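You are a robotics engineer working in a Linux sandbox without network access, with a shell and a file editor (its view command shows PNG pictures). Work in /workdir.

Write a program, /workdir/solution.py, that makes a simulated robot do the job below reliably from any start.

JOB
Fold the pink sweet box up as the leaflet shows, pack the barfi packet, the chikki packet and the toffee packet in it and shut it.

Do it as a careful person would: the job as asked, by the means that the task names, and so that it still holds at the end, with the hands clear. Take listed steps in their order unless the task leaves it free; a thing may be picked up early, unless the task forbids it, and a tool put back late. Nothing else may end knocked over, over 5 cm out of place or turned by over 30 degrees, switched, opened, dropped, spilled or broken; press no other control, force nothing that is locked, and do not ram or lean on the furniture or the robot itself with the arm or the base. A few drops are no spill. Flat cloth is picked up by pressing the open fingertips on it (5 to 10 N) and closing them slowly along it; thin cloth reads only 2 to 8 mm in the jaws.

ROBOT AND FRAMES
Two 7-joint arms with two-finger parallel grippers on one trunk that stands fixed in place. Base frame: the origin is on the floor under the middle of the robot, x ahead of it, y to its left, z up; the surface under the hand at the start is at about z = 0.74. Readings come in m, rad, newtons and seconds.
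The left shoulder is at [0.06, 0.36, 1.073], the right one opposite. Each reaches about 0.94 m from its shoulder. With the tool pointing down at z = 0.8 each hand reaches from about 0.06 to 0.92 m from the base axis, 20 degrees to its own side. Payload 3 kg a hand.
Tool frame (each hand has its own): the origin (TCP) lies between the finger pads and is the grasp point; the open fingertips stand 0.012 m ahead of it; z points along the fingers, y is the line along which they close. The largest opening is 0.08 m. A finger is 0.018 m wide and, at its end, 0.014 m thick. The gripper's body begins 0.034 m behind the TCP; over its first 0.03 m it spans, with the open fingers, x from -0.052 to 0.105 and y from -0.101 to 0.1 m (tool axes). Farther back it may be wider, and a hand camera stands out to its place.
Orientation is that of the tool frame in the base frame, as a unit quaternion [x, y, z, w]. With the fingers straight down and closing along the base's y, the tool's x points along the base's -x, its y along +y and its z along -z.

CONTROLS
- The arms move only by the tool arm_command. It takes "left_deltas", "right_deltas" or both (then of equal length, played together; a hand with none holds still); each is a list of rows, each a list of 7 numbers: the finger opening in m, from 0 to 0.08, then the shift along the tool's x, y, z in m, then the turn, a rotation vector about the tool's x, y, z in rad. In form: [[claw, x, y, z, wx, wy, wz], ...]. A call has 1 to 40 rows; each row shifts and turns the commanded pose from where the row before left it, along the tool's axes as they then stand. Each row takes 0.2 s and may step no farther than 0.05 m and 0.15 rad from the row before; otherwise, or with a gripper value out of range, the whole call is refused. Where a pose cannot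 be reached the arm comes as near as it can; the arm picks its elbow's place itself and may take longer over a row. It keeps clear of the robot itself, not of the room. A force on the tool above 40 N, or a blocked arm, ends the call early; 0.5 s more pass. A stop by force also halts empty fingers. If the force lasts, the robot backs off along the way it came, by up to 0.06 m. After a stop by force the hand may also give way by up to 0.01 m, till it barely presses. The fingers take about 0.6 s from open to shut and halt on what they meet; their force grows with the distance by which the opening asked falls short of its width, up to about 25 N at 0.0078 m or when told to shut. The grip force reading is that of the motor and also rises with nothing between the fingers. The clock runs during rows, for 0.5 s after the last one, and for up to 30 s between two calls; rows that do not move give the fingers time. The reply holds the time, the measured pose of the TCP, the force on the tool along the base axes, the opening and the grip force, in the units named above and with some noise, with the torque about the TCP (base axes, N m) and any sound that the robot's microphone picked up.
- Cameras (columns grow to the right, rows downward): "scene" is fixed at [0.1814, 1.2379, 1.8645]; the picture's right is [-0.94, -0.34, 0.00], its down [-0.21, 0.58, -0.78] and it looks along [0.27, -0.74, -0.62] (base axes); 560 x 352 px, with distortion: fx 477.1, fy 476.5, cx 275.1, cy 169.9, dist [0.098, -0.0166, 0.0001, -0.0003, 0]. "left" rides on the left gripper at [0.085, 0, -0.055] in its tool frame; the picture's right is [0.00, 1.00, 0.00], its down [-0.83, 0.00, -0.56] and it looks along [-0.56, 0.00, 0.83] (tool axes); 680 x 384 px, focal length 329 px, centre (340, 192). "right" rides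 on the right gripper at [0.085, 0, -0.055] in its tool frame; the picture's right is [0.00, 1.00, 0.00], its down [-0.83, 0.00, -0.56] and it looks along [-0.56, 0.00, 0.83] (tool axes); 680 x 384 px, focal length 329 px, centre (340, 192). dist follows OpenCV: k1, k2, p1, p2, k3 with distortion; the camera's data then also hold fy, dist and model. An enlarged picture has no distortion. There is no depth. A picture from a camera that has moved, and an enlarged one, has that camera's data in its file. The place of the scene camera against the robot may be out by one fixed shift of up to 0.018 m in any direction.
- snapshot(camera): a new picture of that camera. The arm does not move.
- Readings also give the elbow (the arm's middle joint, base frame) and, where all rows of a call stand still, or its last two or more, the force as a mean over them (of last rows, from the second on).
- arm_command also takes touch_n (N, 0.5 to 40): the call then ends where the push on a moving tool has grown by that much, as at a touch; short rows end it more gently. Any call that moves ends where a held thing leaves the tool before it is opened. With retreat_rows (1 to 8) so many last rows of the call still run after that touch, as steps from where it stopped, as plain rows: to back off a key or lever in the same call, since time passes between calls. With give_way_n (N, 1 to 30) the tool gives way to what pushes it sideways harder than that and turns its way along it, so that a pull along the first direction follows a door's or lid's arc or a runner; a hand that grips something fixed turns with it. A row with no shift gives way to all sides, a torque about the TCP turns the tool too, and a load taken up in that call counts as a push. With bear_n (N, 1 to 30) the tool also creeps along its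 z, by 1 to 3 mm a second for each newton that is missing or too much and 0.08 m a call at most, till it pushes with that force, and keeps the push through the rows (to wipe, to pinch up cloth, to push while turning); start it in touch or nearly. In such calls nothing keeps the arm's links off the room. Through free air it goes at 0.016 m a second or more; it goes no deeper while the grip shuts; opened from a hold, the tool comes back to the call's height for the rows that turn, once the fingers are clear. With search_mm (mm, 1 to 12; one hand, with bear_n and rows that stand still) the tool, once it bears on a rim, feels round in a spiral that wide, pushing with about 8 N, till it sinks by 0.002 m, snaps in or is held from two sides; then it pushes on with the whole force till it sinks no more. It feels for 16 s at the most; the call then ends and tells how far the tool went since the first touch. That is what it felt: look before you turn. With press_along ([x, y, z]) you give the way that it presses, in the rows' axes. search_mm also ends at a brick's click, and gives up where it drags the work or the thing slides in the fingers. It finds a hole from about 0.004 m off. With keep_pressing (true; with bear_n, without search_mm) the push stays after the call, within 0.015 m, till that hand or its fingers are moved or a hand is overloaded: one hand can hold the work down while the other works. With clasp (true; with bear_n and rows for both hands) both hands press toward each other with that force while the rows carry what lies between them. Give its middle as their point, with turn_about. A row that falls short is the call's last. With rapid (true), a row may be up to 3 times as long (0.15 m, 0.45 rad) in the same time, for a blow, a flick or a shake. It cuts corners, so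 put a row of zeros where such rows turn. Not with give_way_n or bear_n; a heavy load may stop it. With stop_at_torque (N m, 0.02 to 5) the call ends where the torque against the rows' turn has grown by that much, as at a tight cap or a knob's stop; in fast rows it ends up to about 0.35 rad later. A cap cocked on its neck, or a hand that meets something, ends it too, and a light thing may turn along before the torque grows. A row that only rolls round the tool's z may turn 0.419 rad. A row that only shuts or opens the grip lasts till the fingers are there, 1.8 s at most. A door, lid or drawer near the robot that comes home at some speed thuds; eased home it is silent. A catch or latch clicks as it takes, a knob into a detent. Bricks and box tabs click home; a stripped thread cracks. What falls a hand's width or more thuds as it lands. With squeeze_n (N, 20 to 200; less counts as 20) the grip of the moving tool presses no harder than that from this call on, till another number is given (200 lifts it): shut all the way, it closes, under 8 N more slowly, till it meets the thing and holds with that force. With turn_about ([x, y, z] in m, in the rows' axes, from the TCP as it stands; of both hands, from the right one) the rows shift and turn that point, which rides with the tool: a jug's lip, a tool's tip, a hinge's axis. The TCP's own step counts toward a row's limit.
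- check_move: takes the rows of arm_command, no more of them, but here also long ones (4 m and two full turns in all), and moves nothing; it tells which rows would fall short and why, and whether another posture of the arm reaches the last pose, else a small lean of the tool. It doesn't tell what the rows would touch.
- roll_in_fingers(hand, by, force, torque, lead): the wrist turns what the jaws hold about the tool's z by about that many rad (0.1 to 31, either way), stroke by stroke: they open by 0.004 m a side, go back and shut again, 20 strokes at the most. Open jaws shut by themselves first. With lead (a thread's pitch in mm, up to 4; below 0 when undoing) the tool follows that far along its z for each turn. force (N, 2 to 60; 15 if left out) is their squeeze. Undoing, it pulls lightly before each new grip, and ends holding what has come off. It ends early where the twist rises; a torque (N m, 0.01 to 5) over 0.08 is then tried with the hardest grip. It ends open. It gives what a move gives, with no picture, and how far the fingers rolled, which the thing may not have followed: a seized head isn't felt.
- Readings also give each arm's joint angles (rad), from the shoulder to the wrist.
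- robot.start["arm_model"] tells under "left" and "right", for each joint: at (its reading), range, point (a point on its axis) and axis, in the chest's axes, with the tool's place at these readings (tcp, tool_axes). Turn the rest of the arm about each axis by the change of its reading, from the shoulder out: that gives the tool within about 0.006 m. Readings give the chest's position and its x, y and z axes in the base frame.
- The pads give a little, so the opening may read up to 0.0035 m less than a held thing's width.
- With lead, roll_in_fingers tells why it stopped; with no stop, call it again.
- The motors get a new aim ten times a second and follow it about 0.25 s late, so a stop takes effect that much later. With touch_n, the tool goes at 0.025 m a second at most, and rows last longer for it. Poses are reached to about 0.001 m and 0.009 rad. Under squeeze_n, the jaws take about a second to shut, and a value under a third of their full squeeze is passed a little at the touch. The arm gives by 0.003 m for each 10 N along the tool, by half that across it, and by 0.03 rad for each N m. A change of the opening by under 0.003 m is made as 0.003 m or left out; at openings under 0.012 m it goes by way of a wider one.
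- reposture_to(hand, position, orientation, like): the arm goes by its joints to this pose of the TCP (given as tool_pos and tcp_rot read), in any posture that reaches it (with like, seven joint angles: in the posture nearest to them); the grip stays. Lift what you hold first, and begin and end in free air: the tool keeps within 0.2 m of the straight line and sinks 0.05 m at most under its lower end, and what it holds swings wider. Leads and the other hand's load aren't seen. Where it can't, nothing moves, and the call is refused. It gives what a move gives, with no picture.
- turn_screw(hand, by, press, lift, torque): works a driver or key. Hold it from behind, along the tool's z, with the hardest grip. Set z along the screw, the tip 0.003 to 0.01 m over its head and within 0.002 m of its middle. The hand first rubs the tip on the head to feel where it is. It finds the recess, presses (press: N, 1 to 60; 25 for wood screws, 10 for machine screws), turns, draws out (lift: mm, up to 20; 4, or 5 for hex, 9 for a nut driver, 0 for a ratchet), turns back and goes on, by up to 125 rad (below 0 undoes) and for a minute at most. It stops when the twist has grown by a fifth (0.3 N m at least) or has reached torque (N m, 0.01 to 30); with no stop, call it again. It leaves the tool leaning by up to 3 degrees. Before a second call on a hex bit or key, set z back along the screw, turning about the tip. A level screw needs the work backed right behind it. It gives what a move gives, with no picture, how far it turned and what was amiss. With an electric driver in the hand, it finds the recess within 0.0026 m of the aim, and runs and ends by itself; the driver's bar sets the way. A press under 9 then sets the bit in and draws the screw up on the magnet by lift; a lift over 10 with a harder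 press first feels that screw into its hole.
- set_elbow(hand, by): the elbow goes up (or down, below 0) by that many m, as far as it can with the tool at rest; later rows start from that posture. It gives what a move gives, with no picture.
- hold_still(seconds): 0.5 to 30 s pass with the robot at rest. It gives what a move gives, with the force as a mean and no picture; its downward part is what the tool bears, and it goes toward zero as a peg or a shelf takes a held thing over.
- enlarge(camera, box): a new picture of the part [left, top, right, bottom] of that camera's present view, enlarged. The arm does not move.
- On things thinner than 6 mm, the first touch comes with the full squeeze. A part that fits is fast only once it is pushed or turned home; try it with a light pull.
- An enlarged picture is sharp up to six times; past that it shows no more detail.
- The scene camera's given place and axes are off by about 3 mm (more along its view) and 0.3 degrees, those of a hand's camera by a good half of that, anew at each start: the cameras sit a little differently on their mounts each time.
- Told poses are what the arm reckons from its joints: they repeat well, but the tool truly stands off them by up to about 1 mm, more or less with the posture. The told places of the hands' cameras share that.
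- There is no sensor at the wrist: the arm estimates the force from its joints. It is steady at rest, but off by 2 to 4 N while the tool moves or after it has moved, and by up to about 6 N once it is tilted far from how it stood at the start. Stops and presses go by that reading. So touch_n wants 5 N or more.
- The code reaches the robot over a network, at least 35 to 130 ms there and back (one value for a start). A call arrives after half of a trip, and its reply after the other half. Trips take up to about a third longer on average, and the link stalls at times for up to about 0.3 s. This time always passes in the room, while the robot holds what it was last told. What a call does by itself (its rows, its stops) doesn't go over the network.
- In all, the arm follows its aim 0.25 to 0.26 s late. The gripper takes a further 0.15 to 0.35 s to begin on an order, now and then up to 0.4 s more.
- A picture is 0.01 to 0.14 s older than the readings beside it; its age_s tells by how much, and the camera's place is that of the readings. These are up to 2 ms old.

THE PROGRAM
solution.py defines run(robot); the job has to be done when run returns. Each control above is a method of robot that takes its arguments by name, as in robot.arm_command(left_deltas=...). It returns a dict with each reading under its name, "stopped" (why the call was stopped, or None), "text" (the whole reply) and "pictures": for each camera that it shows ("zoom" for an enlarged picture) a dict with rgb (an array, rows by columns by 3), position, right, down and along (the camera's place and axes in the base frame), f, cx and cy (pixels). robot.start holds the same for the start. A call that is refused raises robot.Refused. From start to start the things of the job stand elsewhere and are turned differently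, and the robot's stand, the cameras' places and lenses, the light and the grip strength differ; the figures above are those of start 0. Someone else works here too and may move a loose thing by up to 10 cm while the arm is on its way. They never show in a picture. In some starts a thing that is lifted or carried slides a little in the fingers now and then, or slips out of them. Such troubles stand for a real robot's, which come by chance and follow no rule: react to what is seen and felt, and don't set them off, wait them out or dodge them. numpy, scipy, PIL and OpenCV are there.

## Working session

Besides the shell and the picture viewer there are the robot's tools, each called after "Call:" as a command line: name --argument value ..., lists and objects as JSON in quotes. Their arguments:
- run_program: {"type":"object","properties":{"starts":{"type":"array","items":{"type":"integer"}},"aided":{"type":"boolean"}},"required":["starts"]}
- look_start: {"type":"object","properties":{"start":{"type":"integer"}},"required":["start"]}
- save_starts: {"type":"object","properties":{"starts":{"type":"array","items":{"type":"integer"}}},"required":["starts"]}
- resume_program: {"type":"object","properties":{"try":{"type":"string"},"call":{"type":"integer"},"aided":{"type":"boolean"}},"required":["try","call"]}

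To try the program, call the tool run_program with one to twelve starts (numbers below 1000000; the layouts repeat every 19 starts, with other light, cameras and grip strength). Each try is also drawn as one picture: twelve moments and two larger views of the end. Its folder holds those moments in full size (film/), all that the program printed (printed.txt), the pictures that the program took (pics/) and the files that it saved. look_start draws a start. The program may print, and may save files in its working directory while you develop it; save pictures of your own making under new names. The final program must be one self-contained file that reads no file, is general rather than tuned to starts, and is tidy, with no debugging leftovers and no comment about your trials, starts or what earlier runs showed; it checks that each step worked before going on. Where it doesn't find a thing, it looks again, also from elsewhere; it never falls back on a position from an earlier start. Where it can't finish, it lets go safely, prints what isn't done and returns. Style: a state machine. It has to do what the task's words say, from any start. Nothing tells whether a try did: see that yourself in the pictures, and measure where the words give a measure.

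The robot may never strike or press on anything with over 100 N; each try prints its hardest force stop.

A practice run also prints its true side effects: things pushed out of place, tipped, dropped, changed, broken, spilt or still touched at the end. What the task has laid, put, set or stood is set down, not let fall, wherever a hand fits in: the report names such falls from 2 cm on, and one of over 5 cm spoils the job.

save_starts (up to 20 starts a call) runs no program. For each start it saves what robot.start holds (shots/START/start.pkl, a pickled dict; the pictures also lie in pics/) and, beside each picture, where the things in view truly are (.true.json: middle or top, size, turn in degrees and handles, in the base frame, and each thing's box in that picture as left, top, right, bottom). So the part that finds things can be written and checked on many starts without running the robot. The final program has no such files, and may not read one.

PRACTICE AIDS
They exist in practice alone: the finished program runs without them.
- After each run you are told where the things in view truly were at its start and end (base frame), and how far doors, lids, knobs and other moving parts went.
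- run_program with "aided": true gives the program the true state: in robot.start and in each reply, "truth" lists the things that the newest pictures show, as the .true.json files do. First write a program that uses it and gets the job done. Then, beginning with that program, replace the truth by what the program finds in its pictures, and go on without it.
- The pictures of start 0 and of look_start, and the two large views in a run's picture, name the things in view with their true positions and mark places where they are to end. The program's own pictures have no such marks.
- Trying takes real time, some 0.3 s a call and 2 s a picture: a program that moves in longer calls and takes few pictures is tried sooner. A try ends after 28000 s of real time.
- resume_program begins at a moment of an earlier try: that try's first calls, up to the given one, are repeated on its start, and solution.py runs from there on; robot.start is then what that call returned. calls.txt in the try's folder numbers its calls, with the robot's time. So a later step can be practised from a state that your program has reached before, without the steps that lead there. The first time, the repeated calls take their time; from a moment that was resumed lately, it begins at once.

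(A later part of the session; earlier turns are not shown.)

```bash
cd /workdir && cat src/e_job.py
```

```text
# ---------------------------------------------------------------- the job

SIDE_PANELS = ("outer wall", "wall top", "inner wall")
OPEN_SHAPES = [{"lid": lid, "flap": -1.1 * lid} for lid in (-65, -30, 0)]
LID_SHAPES = [{"lid": lid, "flap": flap}
              for lid, flap in ((90, 88), (75, 101), (60, 105), (25, 76), (-15, 74), (-60, 71))]
TRIES = 7

Step = namedtuple("Step", "name is_done action")


class Job:
    """The steps of the job. Each has a check, which looks at the box, and an action."""

    def __init__(self, robot):
        self.robot, self.arms, self.card = robot, Arms(robot), Card()
        self.mounts = {side: np.zeros(6) for side in NAME}
        self.holder, self.grip = None, None
        self.leaflet, self.calibrated = None, False
        self.seated, self.handled, self.on_rim = set(), set(), None

    def steps(self):
        def fold(name, watcher, creases, span, least, action, *args):
            return Step(name, lambda: self.look(watcher, creases, span) >= least, lambda: action(*args))

        yield Step("find the blank", lambda: self.leaflet is not None, self.survey)
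        yield Step("calibrate the cameras", lambda: self.calibrated, self.calibrate)
        side = LEFT if self.arms.box.yaw < -5 and self.arms.stretch(LEFT, (-180, 40, 0)) > 295 else RIGHT
        yield fold("lift the front wall", side, ["front"], (0, 100), 6, self.lift_front, side)
        yield fold("fold the front wall", side, ["front"], (0, 100), 70, self.fold_front, side)
        yield fold("raise the back wall", LEFT, ["back"], (0, 100), 37, self.raise_back)
        yield fold("fold the back wall", LEFT, ["back"], (20, 100), 70, self.fold_back)
        for side in (RIGHT, LEFT):
            for ear, action in (("back ear", fold_back_ear), ("front ear", fold_front_ear)):
                crease = f"{NAME[side]} {ear}"
                yield fold(f"fold the {crease}", side, [crease], (-30, 100), 60, self.fold_ear, side, crease, action)
        yield fold("straighten the back wall", LEFT, ["back"], (40, 100), 81, self.straighten_back)
        for side in (LEFT, RIGHT):
            yield Step(f"roll the {NAME[side]} wall", lambda: self.is_rolled(side), lambda: self.roll(side))
        for side in (RIGHT, LEFT):
            crease = f"{NAME[side]} wing"
            yield fold(f"fold the {crease}", side, [crease], (0, 110), 78, self.fold_wing, side)
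        yield Step("fold the flap", lambda: self.lid_angle(OPEN_SHAPES) < -52, self.fold_flap)
        for level, packet in enumerate(PACKETS):
            yield Step(f"pack the {packet.name} packet", lambda: self.is_packed(packet),
                       lambda: self.pack(packet, level))
        yield Step("tuck the flap in", lambda: self.lid_angle(LID_SHAPES) > 50, self.tuck)
        yield Step("press the lid shut", lambda: self.lid_angle(LID_SHAPES) > 87, self.press_shut)

    # ---- looking

    def picture(self, side):
        hands = [(*self.arms.measured(s), hand_blocks(self.arms.width(s))) for s in NAME]
        data = self.robot.snapshot(camera=NAME[side])["pictures"][NAME[side]]
        return Picture(data, self.mounts[side], hands)

    def view(self, side, eye, azimuth, pitch):
        """Take a picture from a place in the base frame."""
        box = self.arms.box
        self.arms.travel(side, camera_pose(box.from_base(eye), azimuth - box.yaw, pitch))
        return self.picture(side)

    def park(self, side, *place):
        arms = self.arms
        p, R = arms.aimed(side)
        if side == RIGHT and (arms.box.axes @ R)[1, 0] > 0.3:
            arms.move(side, (p + 60 * (Z - V), facing(180), None))
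            arms.settle(side)
        arms.travel(side, arms.lookout(side, *place))
        if "meet the other arm" in arms.reply["text"]:
            arms.nudge(side, 70 * side * V + 20 * Z, step=15)
            arms.travel(side, arms.lookout(side, *place))
        elif "7 at its end" in arms.reply["text"]:
            arms.reposture(side, *arms.lookout(side, *place)[:2])

    def look(self, side, creases=(), span=None, shapes=({},)):
        """Find the box with this hand's camera; gives the fold of the creases named."""
        if side == self.holder:
            self.let_go()
        for place in ((), (260, 330), (150, 380)):
            self.park(side, *place)
            box, share = self.card.locate(self.arms.box, self.picture(side), creases, span, shapes)
            if share > 0.45:
                self.arms.box = box
                return box.angles[creases[0]] if creases else None
        raise Failed("the box is not to be seen")

    def expect(self, angles):
        self.arms.box = self.arms.box.folded(angles)

    # ---- holding the box

    def let_go(self):
        arms, side, grip = self.arms, self.holder, self.grip
        self.holder = self.grip = None
        if side:
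            if grip != "press":
                arms.bear_down(side, 0, rounds=1)
                arms.set_jaws(side, 30)
            arms.rise(side, 180)
            arms.move(side, pose((-50, 180 * side, 210), facing(90 * side, 0, 10 * side)))
            self.park(side)

    def press(self, side, u, v, R, newtons, opening=80):
        if (self.holder, self.grip) == (side, "press"):
            self.arms.rise(side, 60)
        else:
            self.let_go()
        self.holder, self.grip = side, "press"
        self.arms.press_on(side, u, v, R, newtons, opening)

    def pinch(self, side, v, lean, station, newtons=12, opening=45):
        """Hold the box by its front wall, and slide it to the station."""
        arms, R = self.arms, facing(90 * side, 0, lean * side)
        if (self.holder, self.grip) != (side, v) or arms.width(side) < 1.5:
            self.let_go()
            self.park(side)
            arms.settle(side)
            u = -59 - 50 * cos(arms.box.angles["front"])
            arms.travel(side, pose((-65, 170 * side, 210), R, opening), pose((-62, v * side, 180), R),
                        pose((u, v * side, 110), R))
            self.holder, self.grip = side, "press"
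            before = arms.box
            self.look(-side)
            if np.linalg.norm(arms.box.origin - before.origin) > 8:
                raise Failed("the box has been moved")
            touched = arms.move(side, pose((u, v * side, 46), R), step=5, touch_n=6)
            z = arms.where(side)[2] + 2 if touched else 46
            if z > 58:
                raise Failed("the fingers did not get round the front wall")
            self.grip = v
            arms.move(side, pose((-55, v * side, z), R, 0))
            if arms.width(side) > 6:
                arms.wait(1)
            if not 1.5 < arms.width(side) < 6:
                raise Failed("the front wall is not between the fingers")
            self.expect({"front": 89.5})
        self.slide(pose((-55, v * side, max(47, arms.where(side)[2])), R), *station)
        if newtons:
            arms.bear_down(side, newtons)
        self.look(-side)
        arms.settle(-side)

    def slide(self, grip, x, y):
        """Draw the box back, across, square and forward, which keeps it off the leaflet."""
        arms, side = self.arms, self.holder
        (x0, y0, _), yaw = arms.box.origin, arms.box.yaw
        if max(abs(x - x0), abs(y - y0), 3 * abs(yaw)) > 12:
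            for place in ((min(x, x0), y0, yaw), (min(x, x0), y, yaw), (min(x, x0), y, 0), (x, y, 0)):
                arms.box = arms.box.placed(*place)
                arms.move_both({side: [grip], -side: [arms.lookout(-side)]}, step=12, swing=2.3)

    def clear_hands(self):
        """Let go of everything and take both hands out of the way."""
        arms = self.arms
        if arms.carrying and arms.width(RIGHT) > 8:
            arms.nudge(RIGHT, -arms.where(RIGHT)[2] * Z, step=5, touch_n=6)
            arms.put_down(RIGHT)
        arms.carrying = False
        for side in sorted(NAME, key=lambda s: s == self.holder):
            if side == self.holder:
                self.let_go()
            elif arms.where(side)[2] < 220:
                arms.set_jaws(side, min(80, arms.width(side) + 12))
                arms.nudge(side, -70 * arms.aimed(side)[1][:, 2], step=15)
                arms.rise(side, 260)
            self.park(side)

    # ---- the tray

    def survey(self):
        arms = self.arms
        arms.rise(RIGHT, 280)
        for x, y in ((400, 130), (380, 260), (480, 0)):
            picture = self.view(LEFT, (x, y, arms.box.origin[2] + 440), 180, 22)
            middle = pink_middle(picture, arms.box.origin[2])
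            if middle is not None:
                box, share = self.card.locate(Box(middle, 0), picture, shift=140, swing=180)
                if share > 0.7:
                    arms.box = box
                    self.leaflet = leaflet_foot(picture, self.card.faces(box, picture), 90, 420)
                    return
        raise Failed("the blank is not to be seen")

    def calibrate(self):
        """Two views of the flat blank from each hand show how the cameras sit on their mounts."""
        arms, views = self.arms, []
        for side in (LEFT, RIGHT):
            self.park(-side, 330, 260)
            views.append((side, self.view(side, arms.box.origin + (-110, 0, 340), 180, 22)))
            self.park(side)
            views.append((side, self.picture(side)))
        self.park(LEFT)
        box, mounts = self.card.calibrate(self.card.locate(arms.box, views[0][1])[0], views)
        self.calibrated = all(self.card.evidence(box, picture)[1] > 0.75 for _, picture in views)
        if self.calibrated:
            arms.box, self.mounts = box, mounts
        else:
            self.look(LEFT)

    def lift_front(self, side):
        self.press(-side, 60, -50 * side, facing(-90 * side, 0, -15 * side), 27)
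        self.look(side)
        lift_edge(self.arms, side, (-HINGE_U, 40 * side), -U, 70.4, facing(90 * side), 10, 80, 45, 0.2)
        self.expect({"front": 13})

    def fold_front(self, side):
        self.press(-side, 135, -55 * side, facing(-90 * side, 0, -15 * side), 25)
        self.look(side)
        push_front_over(self.arms, side)
        self.expect({"front": 83})

    def raise_back(self):
        arms = self.arms
        self.pinch(RIGHT, 62, 18, (np.clip(self.leaflet - 322, 425, 535), 180), newtons=0)
        hook_back_up(arms)
        arms.set_jaws(RIGHT, 30)
        self.grip = "press"
        arms.rise(RIGHT, 110)
        arms.press_on(RIGHT, -26, -70, facing(180, 2, -15), 20, opening=0)
        swing_back_up(arms)
        self.expect({"back": 46, "front": 83})

    def fold_back(self):
        self.let_go()
        self.press(RIGHT, 0, -200, facing(-90), 25)
        self.look(LEFT)
        push_back_over(self.arms)
        self.expect({"back": 82})

    def hold_for(self, side):
        """The other hand holds the tray where this one has room at its side."""
        self.pinch(-side, 62, 18, (585, 265 if side == RIGHT else 180))

    def fold_ear(self, side, crease, action):
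        self.hold_for(side)
        action(self.arms, side)
        self.expect({crease: 85, "back": 72})

    def straighten_back(self):
        self.hold_for(LEFT)
        pull_back_upright(self.arms, LEFT)
        self.expect({"back": 85})

    def is_rolled(self, side):
        creases = [f"{NAME[side]} {part}" for part in SIDE_PANELS]
        if self.look(side, creases, (0, 90)) < 80:
            return False
        self.expect(dict.fromkeys(creases + [f"{NAME[side]} {end} ear" for end in ("front", "back")], 90))
        return side in self.seated

    def roll(self, side):
        arms = self.arms
        self.hold_for(side)
        angle = arms.box.angles[f"{NAME[side]} outer wall"]
        if angle < 80:
            self.seated.discard(side)
            arms.sounds = ""
        if angle > 33:
            regain_wall(arms, side)
        else:
            arms.move(side, pose((0, 270 * side, 170), facing(180), 65))
            raise_side(arms, side)
            crease_wall_top(arms, side)
        seat_wall(arms, side)
        arms.move(side, pose((-10, 180 * side, 150), facing(180)), step=25)
        if "click" in arms.sounds:
            self.seated.add(side)
        self.expect({f"{NAME[side]} {part}": 90 for part in SIDE_PANELS})

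    # ---- the lid

    def lid_station(self):
        return np.clip(self.leaflet - 215, 500, 560), 165

    def fold_wing(self, side):
        self.pinch(-side, *((62, 18) if side == RIGHT else (28, 8)), self.lid_station())
        fold_wing(self.arms, side)
        self.expect({f"{NAME[side]} wing": 90})

    def fold_flap(self):
        self.pinch(RIGHT, 28, 8, self.lid_station())
        fold_flap(self.arms)
        self.expect({"lid": -65, "flap": 71})

    def lid_angle(self, shapes):
        self.look(LEFT, shapes=shapes)
        return self.arms.box.angles["lid"]

    def tuck(self):
        """The right hand holds the tray only until the lid comes up."""
        arms = self.arms
        if arms.box.angles["lid"] > 50:
            return
        self.park(RIGHT)
        if arms.box.angles["lid"] < -45:
            self.pinch(RIGHT, 33, 8, self.lid_station(), opening=26)
        lid = catch_lid(arms)
        if self.holder:
            arms.bear_down(RIGHT, 0, rounds=1)
            arms.set_jaws(RIGHT, 30)
            self.holder = self.grip = None
            arms.rise(RIGHT, 95)
            arms.move(RIGHT, pose((-100, -60, 100), facing(-90, 0, -8)), pose((-100, -220, 180), facing(-90)))
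        tuck_flap(arms, lid)

    def press_shut(self):
        if self.arms.box.angles["lid"] > 50:
            press_lid(self.arms)
        else:
            self.tuck()

    # ---- the packets

    def is_packed(self, packet):
        """The wrapper's colour shows within the box's opening, and none of it over the rim."""
        if packet not in self.handled:
            return False
        self.look(LEFT)
        box, grid = self.arms.box, plan_grid(-75, 50, -115, 115, RIM_Z + HALF_CARD, 2)
        opening = (np.abs(grid[..., :2]) < (51, 85)).all(-1)
        for eye, azimuth, pitch in (((-25, 0, 290), 180, 15), ((0, 130, 280), 90, 25)):
            picture = self.view(LEFT, box.to_base(eye), azimuth + box.yaw, pitch)
            coloured = picture.sample(picture.project(box.to_base(grid)), packet.wrapper(picture))[..., 0] > 0.3
            if (coloured & opening).sum() > 70:
                outside = grid[coloured & ~opening]
                self.on_rim = outside.mean(0) if len(outside) > 15 else None
                return self.on_rim is None
        self.on_rim = None
        return False

    def find(self, packet):
        """Look over the table for the packet, then measure it from near by, twice if it glares."""
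        z = self.arms.box.origin[2] + 25
        for x, y in ((470, -240), (560, -130), (570, -260), (430, -20)):
            rough, share = packet.spot(self.view(RIGHT, (x, y, z + 380), 180, 20), (x + 140, y, z), 320)
            if share < 0.55:
                continue
            azimuth = (rough[3] - 70) % 180 + 70
            for back, pitch, least in ((90, 28, 0.55), (0, 12, 0.25)):
                eye = rough[:3] + vec(back * cos(azimuth), back * sin(azimuth), 240)
                place, share = packet.spot(self.view(RIGHT, eye, azimuth, pitch), rough[:3], 150)
                if share > least:
                    return place
        return None

    def move_box(self, x, y):
        self.park(RIGHT)
        self.pinch(LEFT, 62, 18, (x, y), newtons=0)
        self.let_go()

    def pack(self, packet, level):
        """The lowest packet is held by one end with the other hanging down, to reach the floor."""
        arms = self.arms
        self.let_go()
        x, y = self.lid_station()
        if packet not in self.handled and arms.box.origin[1] > y + 40:
            self.move_box(x, y)
        self.handled.add(packet)
        self.park(LEFT, 260, 230)
        if self.on_rim is not None:
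            sweep_rim(arms, self.on_rim[0])
            self.park(RIGHT)
            return
        place = self.find(packet)
        if place is None or (np.abs(arms.box.from_base(place[:3]))[:2] < (170, 205)).all():
            self.move_box(min(x, 530), y + 80)
            raise Failed(f"the {packet.name} packet does not lie in the open")
        offset = self.pick(packet, place, *((42, 15) if level == 0 else (0, 0)))
        self.put(packet, offset, (41, 36, 43)[level])

    def pick(self, packet, place, offset, pitch):
        """Grip the packet so far off its middle, away from the camera if the arm reaches there."""
        arms = self.arms
        azimuth = (place[3] - 70) % 180 + 70 - arms.box.yaw
        along, top = vec(cos(azimuth), sin(azimuth), 0), arms.box.from_base(place[:3])
        if arms.stretch(RIGHT, top - offset * along + tilt(facing(azimuth), -along, pitch) @ WRIST) > 750:
            offset, pitch = -offset, -pitch
        p, R = top - offset * along, tilt(facing(azimuth), -along, pitch)
        arms.travel(RIGHT, pose(p + 110 * Z, R, packet.width + 22), pose(p + 45 * Z, R))
        self.check_place(packet, place)
        arms.move(RIGHT, pose(p + 8 * Z, R), step=15)
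        free = arms.torque(RIGHT)
        arms.move(RIGHT, pose(p - 18 * Z, R), step=2, touch_n=6)
        if arms.where(RIGHT)[2] > p[2] - 6:
            arms.bear_down(RIGHT, 8, rounds=1)
            away = np.sign(np.cross(arms.torque(RIGHT) - free, Z) @ R[:, 1]) * R[:, 1]
            arms.move(RIGHT, pose(p + 45 * Z, R), step=15)
            self.check_place(packet, place)
            drag_packet(arms, top, facing(azimuth), 22 * away)
            raise Failed(f"the fingers had no room beside the {packet.name} packet")
        arms.nudge(RIGHT, 6.5 * Z)
        arms.set_jaws(RIGHT, 0, squeeze_n=20)
        arms.carrying = True
        arms.rise(RIGHT, 85)
        self.check_grip(packet)
        return offset

    def check_place(self, packet, place):
        again, share = packet.fit(self.picture(RIGHT), place)
        if share < 0.25 or np.linalg.norm((again - place)[:2]) > 7:
            raise Failed(f"the {packet.name} packet has been moved")

    def check_grip(self, packet):
        if abs(self.arms.width(RIGHT) - packet.width) > 6:
            raise Failed(f"the {packet.name} packet is not in the fingers")

    def put(self, packet, offset, height):
        arms, R, p = self.arms, facing(90, -7), vec(5, -offset, height)
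        arms.move(RIGHT, pose((-30, -250, 90), R), step=30)
        for _ in range(3):
            self.look(LEFT)
            self.check_grip(packet)
            arms.travel(RIGHT, pose((-20, -220, 140), R), pose(p - 100 * R[:, 2], R))
            self.check_grip(packet)
            arms.move(RIGHT, pose(p - 55 * R[:, 2], R), step=12)
            arms.move(RIGHT, pose(p, R), step=4, touch_n=6)
            if arms.where(RIGHT)[2] < height + 18:
                arms.put_down(RIGHT)
                arms.move(RIGHT, pose(p - 130 * R[:, 2], R), step=20)
                arms.move(RIGHT, pose((-30, -250, 220), facing(165)))
                arms.settle(RIGHT)
                return
            arms.move(RIGHT, pose(p - 110 * R[:, 2], R), pose((-30, -250, 140), R), step=20)
        raise Failed(f"the {packet.name} packet does not go into the box")


# ---------------------------------------------------------------- the state machine

State = Enum("State", "NEXT CHECK ACT RECOVER FINISH END")


def run(robot):
    """Each step: look, act, check by looking again. After a trouble the hands are cleared first."""
    job = Job(robot)
    steps, state = job.steps(), State.NEXT
    while state is not State.END:
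        try:
            if state is State.NEXT:
                step, tries, troubles = next(steps, None), 0, 0
                state = State.CHECK if step else State.FINISH
            elif state is State.CHECK:
                if step.is_done() and tries > 0:
                    state = State.NEXT
                else:
                    state = State.ACT if tries < TRIES else State.FINISH
            elif state is State.ACT:
                tries += 1
                step.action()
                state = State.CHECK
            elif state is State.RECOVER:
                job.clear_hands()
                state = State.CHECK
            elif state is State.FINISH:
                undone = [s.name for s in (step, *steps) if s]
                print(f"Not done: {', '.join(undone)}." if undone else "The box is packed and shut.")
                state = State.END
                job.clear_hands()
        except (Failed, robot.Refused) as trouble:
            print(f"{step.name if step else 'finish'}: {trouble}")
            troubles += 1
            if state is not State.END:
                state = State.RECOVER if troubles <= TRIES + 2 else State.FINISH
```

```bash
cd /workdir && cat src/c_vision.py; cat src/z_dev.py; cat dev/mk.py; cat dev/sh.sh; cat dev/mv.sh; cat dev/ed.py
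```

```text
# ---------------------------------------------------------------- vision

class Picture:
    """A hand camera's picture; mount is the camera's offset (mm) and turn on its bracket."""

    def __init__(self, data, mount=np.zeros(6), hands=()):
        self.rgb = cv2.GaussianBlur(data["rgb"].astype(np.float32), (0, 0), 0.7)
        self.size = vec(*self.rgb.shape[1::-1])
        self.focal, self.centre = data["f"], vec(data["cx"], data["cy"]) - 0.5
        self.told = (1000 * np.array(data["position"]),
                     np.array([data["right"], data["down"], data["along"]]))
        self.hands = hands
        self.remount(mount)
        r, g, b = cv2.split(self.rgb)
        light, magenta = r + g + b + 30, np.minimum(r + b - 2 * g, r - g)
        overexposed = np.clip((r - 240) / 14, 0, 1)
        pink = np.clip(((1 + overexposed) * magenta / light - 0.025) / 0.04, 0, 1)
        self.layers = np.dstack([light, magenta, pink])

    def remount(self, mount):
        position, axes = self.told
        self.position, self.axes = position + mount[:3] @ axes, turn(mount[3:]) @ axes

    def project(self, points):
        q = (points - self.position) @ self.axes.T
        return self.centre + self.focal * q[..., :2] / np.maximum(q[..., 2:], 1)

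    def on_level(self, pixels, z):
        """Where the rays through these pixels meet a level plane."""
        rays = np.insert((pixels - self.centre) / self.focal, 2, 1, axis=-1) @ self.axes
        return self.position + rays * (z - self.position[2]) / np.minimum(rays[..., 2:], -1e-3)

    def shows(self, points, margin=4):
        """Which points lie within the picture and are not hidden by a hand."""
        pixels = self.project(points)
        seen = ((pixels > margin) & (pixels < self.size - margin)).all(-1)
        for tcp, R, blocks in self.hands:
            start = (self.position - tcp) @ R
            rays = (points - self.position) @ R + 1e-9
            for block in blocks:
                a, b = (block[:, 0] - start) / rays, (block[:, 1] - start) / rays
                enter, leave = np.minimum(a, b).max(-1), np.maximum(a, b).min(-1)
                seen &= ~((enter < leave) & (enter > 0) & (enter < 1))
        return seen

    def sample(self, pixels, image=None):
        xy = pixels.reshape(-1, pixels.shape[-2], 2).astype(np.float32)
        image = self.layers if image is None else image
        values = cv2.remap(image, xy, None, cv2.INTER_LINEAR, borderMode=cv2.BORDER_REPLICATE)
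        return values.reshape(pixels.shape[:-1] + image.shape[2:])

    def card_edges(self, pixels, normals, reach):
        """Along each normal: how far off the clearest edge of pink card is, and how clear."""
        steps = np.arange(-reach - 2.5, reach + 2.6, 0.5)
        light, magenta, pink = np.moveaxis(
            self.sample(pixels[:, None] + normals[:, None] * steps[:, None]), -1, 0)
        inside, outside = slice(2, -6), slice(6, -2)
        total = light[:, inside] + light[:, outside]
        hue = (magenta[:, inside] - magenta[:, outside]) / total / 0.025
        shade = np.abs(light[:, inside] - light[:, outside]) / total / 0.12
        return best_peaks(np.maximum(hue, shade) * pink[:, :-8], steps[4:-4], reach)


def best_peaks(response, steps, reach):
    """In each row the place and height of the best peak, near ones being preferred."""
    before, middle, after = response[:, :-2], response[:, 1:-1], response[:, 2:]
    worth = np.tanh(middle) * (1 - 0.4 * np.abs(steps[1:-1]) / reach)
    worth[(middle < before) | (middle < after)] = 0
    best = np.arange(len(worth)), worth.argmax(1)
    bend = np.maximum(2 * middle[best] - before[best] - after[best], 1e-6)
    fine = np.clip((after[best] - before[best]) / bend / 2, -0.5, 0.5)
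    return steps[1:-1][best[1]] + fine / 2, np.minimum(middle[best], 1) * (worth[best] > 0)


def least_squares_step(pixels_at, x, normals, offsets, weights, prior, spread):
    """One Gauss-Newton step that moves outline pixels along their normals onto found edges."""
    here = pixels_at(x)
    J = np.array([((pixels_at(x + 0.01 * e) - here) * normals).sum(1) / 0.01
                  for e in np.eye(len(x))]).T
    A = (J.T * weights) @ J + np.diag(spread ** -2.0)
    return x + np.linalg.solve(A, (J.T * weights) @ offsets + (prior - x) / spread ** 2)


class Card:
    """Points on the outlines and faces of the panels, to compare a box with a picture."""

    GRID_ZERO = vec(130, 250)

    def __init__(self):
        edges, faces = [], []
        self.masks = np.zeros((len(PANELS), 500, 430), np.uint8)
        for i, (_, point, axis, outline) in enumerate(PANELS.values()):
            corners = np.array(outline, float)
            cv2.fillPoly(self.masks[i], [np.round(corners + self.GRID_ZERO).astype(np.int32)], 1)
            way = np.sign(cv2.contourArea(corners.astype(np.float32), True))
            for a, b in zip(corners, np.roll(corners, -1, 0)):
                length = np.linalg.norm(b - a)
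                along, count = (b - a) / length, max(1, round(length / 6))
                for p in a + np.outer(np.arange(count) + 0.5, b - a) / count:
                    edges.append((i, *p, 0, way * along[1], -way * along[0], 0, self.crease(i, p)))
            core = cv2.erode(self.masks[i], np.ones((9, 9), np.uint8))[::12, ::12]
            faces += [(i, *(p * 12 - self.GRID_ZERO), 0) for p in np.argwhere(core)[:, ::-1]]
        edges, faces = np.array(edges), np.array(faces)
        self.edge_panel, self.edge_point = edges[:, 0].astype(int), edges[:, 1:4]
        self.edge_out, self.edge_crease = edges[:, 4:7], edges[:, 7].astype(int)
        self.face_panel, self.face_point = faces[:, 0].astype(int), faces[:, 1:]

    @staticmethod
    def crease(panel, p):
        """Number of the panel whose hinge runs through this outline point; 0 on a cut edge."""
        for k, (name, (parent, _, _, outline)) in enumerate(PANELS.items()):
            if parent and list(PANELS)[panel] in (name, parent):
                other = outline if k != panel else PANELS[parent][3]
                if cv2.pointPolygonTest(np.float32(other), tuple(p), True) > -0.6:
                    return k
        return 0

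    @staticmethod
    def place(frames, panel, points):
        return np.einsum("nij,nj->ni", frames[0][panel], points) + frames[1][panel]

    def visible(self, frames, picture, panel, points):
        """The points on the face that is turned to the camera, and which of them it sees."""
        R, t = frames
        eye = np.einsum("kji,kj->ki", R, picture.position - t)
        points = points + np.outer(np.sign(eye[panel, 2]) * HALF_CARD, Z)
        world = self.place(frames, panel, points)
        local = (world - t[:, None]) @ R
        face = (np.sign(eye[:, 2]) * HALF_CARD)[:, None]
        share = (face - local[..., 2]) / (eye[:, 2:] - local[..., 2] + 1e-9)
        hit = local[..., :2] + share[..., None] * (eye[:, None, :2] - local[..., :2])
        cell = np.clip(np.round(hit + self.GRID_ZERO), 0, (429, 499)).astype(int)
        covered = self.masks[np.arange(len(R))[:, None], cell[..., 1], cell[..., 0]] > 0
        return points, ~(covered & (share > 0.003) & (share < 1)).any(0) & picture.shows(world)

    def outline(self, box, picture):
        """The visible outline: panels, points on them, pixels, outward normals and weights."""
        frames, panel = box.frames(), self.edge_panel
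        bend = np.abs([0, *box.angles.values()])[self.edge_crease]
        mitred = self.edge_point + self.edge_out * HALF_CARD * sin(bend)[:, None]
        points, seen = self.visible(frames, picture, panel, mitred)
        pixels, inward, along = (picture.project(self.place(frames, panel, points + step))
                                 for step in (0, -self.edge_out, np.cross(Z, self.edge_out)))
        normals = (along - pixels)[:, ::-1] * (1, -1)
        length = np.linalg.norm(normals, axis=1) + 1e-9
        depth = ((pixels - inward) * normals).sum(1) / length
        normals *= (np.sign(depth) / length)[:, None]
        weights = np.where(self.edge_crease, 0.4, 1) * np.minimum(length, 1)
        keep = seen & (np.abs(depth) > 0.12) & ((bend > 35) | (self.edge_crease == 0))
        return panel[keep], points[keep], pixels[keep], normals[keep], weights[keep]

    def faces(self, box, picture):
        frames = box.frames()
        points, seen = self.visible(frames, picture, self.face_panel, self.face_point)
        return self.place(frames, self.face_panel, points)[seen]

    def evidence(self, box, picture):
        """How much of the picture speaks for this box, and the share of its outline found."""
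        _, _, pixels, normals, weights = self.outline(box, picture)
        faces = self.faces(box, picture)
        if len(pixels) < 10 or len(faces) < 10:
            return 0.0, 0.0
        found = picture.card_edges(pixels, normals, 1.5)[1] @ weights
        not_pink = (1 - picture.sample(picture.project(faces))[:, 2]).sum()
        return found - 0.3 * weights.sum() - 0.7 * not_pink, found / weights.sum()

    @staticmethod
    def pink_covered(box, picture):
        """How many pink pixels lie within the box's silhouette."""
        mask = np.zeros(picture.layers.shape[:2], np.uint8)
        for (*_, outline), R, t in zip(PANELS.values(), *box.frames()):
            pixels = picture.project(np.array(outline) @ R.T[:2] + t)
            cv2.fillPoly(mask, [np.round(pixels).astype(np.int32)], 1)
        return picture.layers[..., 2][mask > 0].sum()

    def edge_offsets(self, box, picture, reach):
        panel, points, pixels, normals, weights = self.outline(box, picture)
        if len(pixels) < 10:
            return panel, points, normals, 0 * weights, 0 * weights
        offsets, clear = picture.card_edges(pixels, normals, reach)
        return panel, points, normals, offsets, 0.5 * weights * clear ** 2 / (1 + (3 * offsets / reach) ** 2)

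    def refine(self, box, picture, loose, reaches=(8, 6, 4, 3, 2, 2)):
        """Fit the box's place, and its creases within their spreads, to the picture's edges."""
        def build(x):
            return box.placed(*x[:3]).folded(dict(zip(loose, x[3:])))

        x = prior = vec(*box.origin[:2], box.yaw, *(box.angles[name] for name in loose))
        for reach in reaches:
            panel, points, *found = self.edge_offsets(build(x), picture, reach)
            x = least_squares_step(
                lambda y: picture.project(self.place(build(y).frames(), panel, points)),
                x, *found, prior, vec(10, 10, 5, *loose.values()))
        return build(x)

    def scan(self, box, picture, creases, low, high):
        """The common fold of these creases that suits the picture best."""
        return max((box.folded(dict.fromkeys(creases, a)) for a in np.arange(low, high + 1, 2.5)),
                   key=lambda b: self.evidence(b, picture)[0])

    def track(self, box, picture, creases, span):
        """Fit a box that stands about right; the creases named may be anywhere in the span."""
        if box.angles["right inner wall"] > 45:
            loose, swinging = dict.fromkeys(("lid", "flap", "left wing", "right wing"), 3), ("lid",)
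        else:
            loose, swinging = {name: 3 for name in HINGES if "wall" not in name}, ("back", "front")
        box = self.refine(box, picture, loose)
        for name in swinging:
            angle = box.angles[name]
            if abs(angle) > 10 and name not in creases:
                box = self.scan(box, picture, [name], min(angle, 92) - 20, min(angle + 20, 92))
        if creases:
            box = self.scan(box, picture, creases, *span)
        return self.refine(box, picture, loose, (6, 4, 3, 2, 2))

    def locate(self, box, picture, creases=(), span=None, shapes=({},), shift=110, swing=32):
        """The box as the picture shows it, moved or not, and the share of its outline found."""
        guesses = [box.folded(shape) for shape in shapes]
        found = [self.track(b, picture, creases, span) for b in guesses]
        if max(self.evidence(b, picture)[1] for b in found) < 0.7:
            found += [self.track(b, picture, creases, span)
                      for guess in guesses for b in self.search(guess, picture, shift, swing)]
        best = max(found, key=lambda b: self.evidence(b, picture)[0] + self.pink_covered(b, picture) / 200)
        return best, self.evidence(best, picture)[1]

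    def search(self, box, picture, shift, swing):
        """Places near the box's own at which its faces best cover what is pink."""
        faces = box.from_base(self.place(box.frames(), self.face_panel, self.face_point))[::5]
        pink = cv2.GaussianBlur(picture.layers[..., 2], (0, 0), 3)
        pink[[0, -1]] = pink[:, [0, -1]] = 0.6
        steps = np.arange(-shift, shift + 1, 7.0)
        origins = box.origin + np.stack(np.meshgrid(steps, steps, 0), -1).reshape(-1, 3)
        ranked = []
        for yaw in box.yaw + np.arange(-swing, swing + 1, 4.0):
            points = origins[:, None] + faces @ turn(Z, yaw).T
            cover = picture.sample(picture.project(points), pink).mean(1)
            ranked += [(cover[i], *origins[i, :2], yaw) for i in np.argsort(cover)[-12:]]
        places = []
        for _, *place in sorted(ranked, reverse=True):
            if len(places) < 6 and all(np.abs(np.subtract(place, p) * (1, 1, 2)).max() > 12 for p in places):
                places.append(place)
        return [box.placed(*place) for place in places]

    def calibrate(self, box, views):
        """From (side, picture) views of the flat blank: its place and both cameras' mounts."""
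        def build(x):
            mounts = {LEFT: x[4:10], RIGHT: x[10:]}
            for side, picture in views:
                picture.remount(mounts[side])
            return Box(x[:3], x[3]), mounts

        def pixels_at(x):
            frames = build(x)[0].frames()
            return np.vstack([picture.project(self.place(frames, *edges[:2]))
                              for (_, picture), edges in zip(views, found)])

        x = prior = vec(*box.origin, box.yaw, *np.zeros(12))
        spread = vec(20, 20, 0.8, 5, *2 * [1.6, 1.6, 3.5, 0.18, 0.18, 0.18])
        for reach in (10, 8, 6, 4, 3, 2, 2):
            found = [self.edge_offsets(build(x)[0], picture, reach) for _, picture in views]
            normals, offsets, weights = (np.concatenate([f[k] for f in found]) for k in (2, 3, 4))
            x = least_squares_step(pixels_at, x, normals, offsets, 0.4 * weights, prior, spread)
        return build(x)


def plan_grid(x0, x1, y0, y1, z, cell):
    return np.stack(np.meshgrid(np.arange(x0, x1, cell), np.arange(y0, y1, cell), z), -1)[:, :, 0]


def pink_middle(picture, z):
    """The middle of the largest pink patch on the table, or None."""
    grid = plan_grid(200, 1000, -500, 700, z, 4)
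    pink = (picture.sample(picture.project(grid))[..., 2] > 0.7) & picture.shows(grid)
    count, labels, stats, _ = cv2.connectedComponentsWithStats(pink.astype(np.uint8))
    if count > 1 and stats[1:, cv2.CC_STAT_AREA].max() > 2000:
        return grid[labels == 1 + stats[1:, cv2.CC_STAT_AREA].argmax()].mean(0)
    return None


def leaflet_foot(picture, blank_faces, y0, y1):
    """The least x of the leaflet standing behind the blank, between y0 and y1."""
    x, _, z = blank_faces.mean(0)
    grid = plan_grid(x + 60, x + 600, y0 - 300, y1 + 100, z, 4)
    light, _, pink = np.moveaxis(picture.sample(picture.project(grid)), -1, 0)
    card_light = np.median(picture.sample(picture.project(blank_faces))[:, 0])
    paper = ((light > 0.9 * card_light) & (pink < 0.7) & picture.shows(grid)).astype(np.uint8)
    paper = cv2.morphologyEx(paper, cv2.MORPH_OPEN, np.ones((3, 3)))
    paper = cv2.morphologyEx(paper, cv2.MORPH_CLOSE, np.ones((3, 3)))
    count, labels, stats, _ = cv2.connectedComponentsWithStats(paper)
    sheet = np.isin(labels, [k for k in range(1, count) if stats[k, cv2.CC_STAT_AREA] > 600])
    sheet &= (grid[..., 1] > y0) & (grid[..., 1] < y1)
    return grid[sheet][:, 0].min() if sheet.any() else np.inf


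class Packet:
    """A flat packet with a coloured wrapper; a place is its top's middle and its yaw."""

    THICK, LABEL = 16.0, vec(0.93, 0.816, 0)

    def __init__(self, name, length, width, colour):
        self.name, self.length, self.width, self.colour = name, length, width, colour

    def wrapper(self, picture):
        """Per pixel: the wrapper's colour, from about 0 to 1, and how white it is."""
        return np.dstack([self.colour(*cv2.split(picture.rgb), picture.layers[..., 0]), picture.rgb.min(2) + 10])

    def guess(self, picture, middle, reach):
        """The place round this middle where a rim of the packet's size and colour lies."""
        x, y, z = middle
        grid = plan_grid(x - reach, x + reach, y - reach, y + reach, z, 2)
        colour, light = np.moveaxis(picture.sample(picture.project(grid), self.wrapper(picture)), -1, 0)
        shown = picture.shows(grid)
        colour = np.float32(np.clip(colour, 0, 1) * shown)
        label = np.float32(np.clip(2 * light / np.median(light) - 2, 0, 1) * shown)
        offsets, best = plan_grid(-76, 77, -76, 77, 0, 2), (-np.inf, None)
        for yaw in range(0, 180, 5):
            beyond = (np.abs(offsets @ turn(Z, yaw))[..., :2] - (self.length / 2, self.width / 2)).max(-1)
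            rim, around, inside = (np.float32(m) / m.sum() for m in (
                (beyond > -6) & (beyond < 2), (beyond > 8) & (beyond < 16), beyond < -6))
            coloured = cv2.filter2D(colour, -1, rim - around, borderType=cv2.BORDER_CONSTANT)
            labelled = cv2.filter2D(label, -1, inside - around, borderType=cv2.BORDER_CONSTANT)
            score = coloured * (1 + np.maximum(labelled, 0))
            if score.max() > best[0]:
                best = score.max(), vec(*grid.reshape(-1, 3)[score.argmax()], yaw)
        return best[1]

    def outline(self, place, picture):
        """Points of the silhouette and the label's border, their outward ways, which are which."""
        eye = (picture.position - place[:3]) @ turn(Z, place[3])
        points, outward = [], []
        half = vec(self.length / 2, self.width / 2, 0)
        for out, along in ((U, V), (-U, V), (V, U), (-V, U)):
            low = -self.THICK * Z * ((eye - out * half) @ out > 0)
            for k in np.linspace(-0.8, 0.8, round(half @ along / 3)):
                p = (out + k * along) * half
                points += [p + low, p * self.LABEL]
                outward += [out, out]
        return np.array(points), np.array(outward), np.arange(len(points)) % 2 == 1

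    def fit(self, picture, place):
        """The place fitted to the picture's edges, and the share of the outline found."""
        def world(x, local):
            return x[:3] + local @ turn(Z, x[3]).T

        image, x = self.wrapper(picture), place
        face = picture.project(world(x, plan_grid(-35, 36, -14, 15, 0, 7)))
        label_up = np.median(picture.sample(face, image)[..., 0]) < 0.15
        for reach in (16, 12, 9, 6, 4, 3, 2):
            points, outward, on_label = (a[::1 if label_up else 2] for a in self.outline(x, picture))
            pixels, along = (picture.project(world(x, points + d)) for d in (0, np.cross(Z, outward)))
            normals = (along - pixels)[:, ::-1] * (-1, 1)
            normals /= np.linalg.norm(normals, axis=1, keepdims=True) + 1e-9
            steps = np.arange(-reach - 1, reach + 1.1, 0.5)
            colour, light = np.moveaxis(
                picture.sample(pixels[:, None] + normals[:, None] * steps[:, None], image), -1, 0)
            darker = (light[:, :-2] - light[:, 2:]) / light.max(1, keepdims=True) / 0.12
            rim = np.clip(3 * np.roll(colour, -4, 1)[:, 1:-1] + 0.5, 0, 1)
            paler = (colour[:, :-2] - colour[:, 2:]) / 0.15 * np.clip(3 * colour[:, :-2] + 0.5, 0, 1)
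            offsets, clear = best_peaks(np.where(on_label[:, None], darker * rim, paler), steps[1:-1], reach)
            shown = picture.shows(world(x, points))
            weights = shown * np.where(on_label, 1, 0.1) * clear ** 2 / (1 + (3 * offsets / reach) ** 2)
            x = least_squares_step(lambda y: picture.project(world(y, points)), x, normals, offsets,
                                   weights, place, vec(15, 15, 15, 8))
        return x, ((clear > 0.3) & shown).mean()

    def spot(self, picture, middle, reach):
        return self.fit(picture, self.guess(picture, middle, reach))


def green(r, g, b, light):
    return 7 * np.minimum(g - r, g - b) / light - 0.1


def orange(r, g, b, light):
    """Deeper in colour than wood, or, where it shines, of a hue between wood and pink."""
    deep = 4 * np.min([r - b, 3 * (r - g), 4 * (g - b)], 0) - light
    return np.maximum(deep, 14 * np.minimum(r - 2 * g + b, g - b - 0.3 * (r - g))) / light


def blue(r, g, b, light):
    return 7 * np.minimum(b - r, b - g) / light


PACKETS = Packet("barfi", 105, 54, green), Packet("chikki", 110, 46, orange), Packet("toffee", 95, 50, blue)


# ---------------------------------------------------------------- dev hooks
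import json, pickle, time, builtins
np.set_printoptions(suppress=True, precision=1, linewidth=200)
LOG = open("log.txt", "w"); REC = []
def log(*a): builtins.print(*a, file=LOG); LOG.flush()
def print(*a): log("!!", *a); builtins.print(*a)
SH = {"front": "F", "back": "B", "lid": "L", "flap": "T"}; TN = {"front wall": "front", "back wall": "back", "lid": "lid", "tuck flap": "flap"}
for _n in NAME.values():
    for _p, _s in (("front ear", "fe"), ("back ear", "be"), ("outer wall", "o"), ("wall top", "t"), ("inner wall", "i"), ("wing", "w")):
        SH[f"{_n} {_p}"] = _n[0] + _s; TN[f"{_n} {_p}".replace("wing", "lid wing")] = f"{_n} {_p}"
RNG = np.random.default_rng()
G = dict(calls=0, truth=[], t=0, pics=0)
class Proxy:
    def __init__(s, r): s.r = r; s.start = r.start; s.Refused = r.Refused
    def __getattr__(s, k):
        def f(**kw):
            G["calls"] += 1
            r = getattr(s.r, k)(**kw); G["t"] = r.get("t", G["t"])
            if "truth" in r: G["truth"] = r["truth"]
            if FAULT and k == "arm_command" and not r["stopped"]:
                for s_, n_ in NAME.items():
                    d_ = kw.get(n_ + "_deltas")
                    if d_ and d_[-1][0] < 0.002 < G["job"].arms.opening[s_] / 1000 and r[n_ + "_gripper_width"] > 0.0015 and RNG.random() < FAULT:
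                        r = dict(r, stopped=f"stopped in row 1 ({n_} hand): FAKE #{G['calls']}")
            if k == "snapshot": G["data"] = r["pictures"][kw["camera"]]
            for ln in r["text"].split("\n"):
                if k not in ("snapshot", "set_elbow") and not ln.startswith(("t:", "left_", "right_", "chest", "left joints", "right joints", "stops so far", "hardest press", "truth")) and "as was asked" not in ln and "elbow" not in ln: log(f"   >> #{G['calls']}", ln[:200])
            if k in ("set_elbow", "reposture_to"): builtins.print(f"#{G['calls']} elbow {kw['hand']}", np.array(G["job"].arms.reply[kw["hand"] + "_elbow"]) * 1000, np.array(r[kw["hand"] + "_elbow"]) * 1000, r[kw["hand"] + "_joint angles"], file=MOV)
            if k == "arm_command":
                a = G["job"].arms; a.reply = r
                builtins.print(f"#{G['calls']} {G['t']:.1f}", *[f"{NAME[s_][0]}{a.where(s_)} F{a.force(s_)} g{a.width(s_):.1f}" + (f" M{100 * a.torque(s_)}" if a.where(s_)[1] < -240 and a.where(s_)[2] < 50 else "") for s_ in NAME if NAME[s_] + "_deltas" in kw], "touch" if r["stopped"] else "", " ".join(f"{SH[n]}={v:.1f}" for n, v in sorted(tang().items()) if abs(v) > 1.5), tpose(a.box), "|", *[f"{n_[0]}e{np.array(r[n_ + '_elbow']) * 1000} {np.round(np.degrees(r[n_ + '_joint angles']))}" for n_ in NAME.values()], file=MOV, flush=True)
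            return r
        return f
MOV = open("moves.txt", "w")
def tang(): return {TN[t["name"][15:]]: t["now"] for t in G["truth"] if "now" in t and t["name"][15:] in TN}
def tpose(box):
    T = {TN.get(t["name"][15:], t["name"][15:]): t for t in G["truth"] if t["name"].startswith("pink")}
    A = tang(); ref = Box((0, 0, 0), 0).folded(A); R, t = ref.frames(); names = list(PANELS); a = []; b = []
    for n, th in T.items():
        if n == "": a.append(0); b.append(complex(*th["centre"][:2]))
        elif n in PANELS and "pivot" in th:
            par = PANELS[n][0]; q = par
            while q != "floor" and q in A: q = PANELS[q][0]
            if q != "floor": continue
            p = vec(*PANELS[n][1], 0)
            if "ear" in n: p[0] = -90 if "front" in n else 90
            if "wing" in n: p[0] = 175.8
            w = R[names.index(par)] @ p + t[names.index(par)]; a.append(complex(*w[:2])); b.append(complex(*th["pivot"][:2]))
    if len(a) < 3: return "?"
    a = np.array(a); b = 1000 * np.array(b); r = ((b - b.mean()) * np.conj(a - a.mean())).sum(); r /= abs(r); o = b.mean() - r * a.mean()
    e = box.from_base((o.real, o.imag, 740))
    return f"true{e[:2]} {np.degrees(np.angle(r)) - box.yaw:.1f}"
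def wrap(cls, name, after):
    f = getattr(cls, name)
    def g(self, *a, **k):
        t0 = time.time(); r = f(self, *a, **k); after(self, r, time.time() - t0, *a, **k); return r
    setattr(cls, name, g)
def _pic(job, r, dt, side):
    r.call = G["calls"]; r.side = side
    REC.append(dict(call=G["calls"], side=side, hands=r.hands, mount=job.mounts[side], box=(job.arms.box.origin, job.arms.box.yaw, job.arms.box.angles), truth=G["truth"], cam={k: v for k, v in G["data"].items() if k != "rgb"}))
    pickle.dump(REC, open("rec.pkl", "wb"))
wrap(Job, "picture", _pic)
def _loc(card, r, dt, box, pic, creases=(), span=None, shapes=0, **k):
    b, share = r; A = tang()
    for x in REC:
        if x["call"] == pic.call: x.update(creases=creases, span=span, out=(b.origin, b.yaw, b.angles))
    pickle.dump(REC, open("rec.pkl", "wb"))
    log(f"  look#{pic.call}{NAME[pic.side][0]} {share:.2f} at {b.origin[:2]} {b.yaw:.1f} {tpose(b)}", " ".join(f"{SH[n]}={v:.0f}" + (f"/{A[n]:.0f}" if n in A and abs(A[n] - v) > 2.5 else "") for n, v in b.angles.items() if n in creases or (n in A and abs(A[n] - v) > 2.5) or (n in ("back", "lid") and abs(v) > 5)), f"{dt:.1f}s" if dt > 2.5 else "")
wrap(Card, "locate", _loc)
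wrap(Card, "calibrate", lambda c, r, dt, box, views: log("  calib z", round(r[0].origin[2], 1), tpose(r[0]), *[np.round(m, 2).tolist() for m in r[1].values()], [round(c.evidence(r[0], p)[1], 2) for _, p in views]))
def _fit(p, r, dt, pic, place):
    t = [t for t in G["truth"] if t["name"].startswith(p.name)]
    log(f"  fit#{pic.call} {p.name} {r[1]:.2f} {r[0]}", t and (r[0][:3] - 1000 * np.array(t[0]["centre"]) - (0, 0, 8), round((r[0][3] - t[0]["yaw"] + 90) % 180 - 90, 1), t[0]["tilt"]))
wrap(Packet, "fit", _fit)
_steps = Job.steps
def steps(job):
    global RESUME
    if RESUME: RESUME = min(RESUME, key=lambda r: sum(np.linalg.norm(job.arms.measured(k)[0] - r["aim"][k][0]) for k in NAME) + 100 * abs(r["t"] - job.robot.start["t"]))
    G["job"] = job; skip = RESUME and RESUME["step"]
    if RESUME: G["t"] = job.robot.start["t"]
    if RESUME:
        job.arms.box = Box(*RESUME["box"]); job.mounts = {k: np.array(v) for k, v in RESUME["mounts"].items()}; job.holder, job.grip = RESUME["hold"]
        job.leaflet = RESUME["leaflet"]; job.calibrated = True; job.seated = set(RESUME.get("seated", NAME)); job.arms.opening = RESUME["opening"]; G["calls"] = RESUME["calls"]
        job.arms.aim = {k: (np.array(p), np.array(R)) for k, (p, R) in RESUME["aim"].items()}
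    for step in _steps(job):
        if skip and step[0] != skip: continue
        skip = None
        if step[0] in (STOP or '').split(',') or (STOP == "next" and step[0] != RESUME["step"]): return
        b = job.arms.box
        builtins.print(repr(dict(t=G["t"], step=step[0], calls=G["calls"], box=(b.origin.tolist(), b.yaw, {k: float(v) for k, v in b.angles.items()}), mounts={k: v.tolist() for k, v in job.mounts.items()}, hold=(job.holder, job.grip), leaflet=job.leaflet and float(job.leaflet), seated=list(job.seated), opening={k: float(v) for k, v in job.arms.opening.items()}, aim={k: (p.tolist(), R.tolist()) for k, (p, R) in job.arms.aim.items()})), file=open("states.txt", "a"))
        log(f"== {step[0]} #{G['calls']} t={G['t']:.0f}"); builtins.print("==", step[0], file=MOV)
        yield step
    log(f"== end #{G['calls']} t={G['t']:.0f}")
Job.steps = steps
_run = run
def run(robot): _run(Proxy(robot))
"""mk.py [final] [stop=NAME] [resume=RUN:STEP]"""
import sys,glob
o=dict(a.split('=',1) if '=' in a else (a,1) for a in sys.argv[1:])
s=''.join(open(f).read() for f in sorted(glob.glob('/workdir/src/[a-y]_*.py')))
if 'final' not in o:
    R='None'
    if 'resume' in o:
        R=[]
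        for spec in o['resume'].split(','):
            run,step=spec.split(':')
            R.append([l for l in open(f'/workdir/runs/{run}/states.txt') if step in eval(l,{'inf':1e9})['step']][0].strip().replace('inf','1e9')); print(run,'call',eval(R[-1])['calls'],eval(R[-1])['step'])
        R='['+','.join(R)+']'
    s+=f"\nRESUME = {R}\nSTOP = {o.get('stop')!r}\nFAULT = {o.get('fault',0)}\n"+open('/workdir/src/z_dev.py').read()
if 'extra' in o: s+=open(o['extra']).read()
open('/workdir/solution.py','w').write(s); compile(s,'solution.py','exec')
#!/bin/bash
# sh.sh RUN from to [drop-regex]
sed -E "s/ \|.*//; s/ (${4:-XX})=[-0-9.]+//g; s/\.[0-9]([] ])/\1/g; s/ +/ /g; s/\[ /[/g" /workdir/runs/$1/moves.txt | cut -c1-140 | awk -v a=$2 -v b=$3 '{n=substr($1,2)+0} n>=a && n<=b'
#!/bin/bash
# mv.sh RUN from to [drop-regex]
sed -n "/== $2/,/== $3/p" /workdir/runs/$1/moves.txt | sed -E "s/ \|.*//; s/ (${4:-XX})=[-0-9.]+//g; s/\.[0-9]([] ])/\1/g; s/ +/ /g; s/\[ /[/g" | cut -c1-150
def sub(p,*pairs):
    p='/workdir/src/'+p; s=open(p).read()
    for a,b in pairs:
        assert s.count(a)==1,(p,a,s.count(a)); s=s.replace(a,b)
    open(p,'w').write(s)
```

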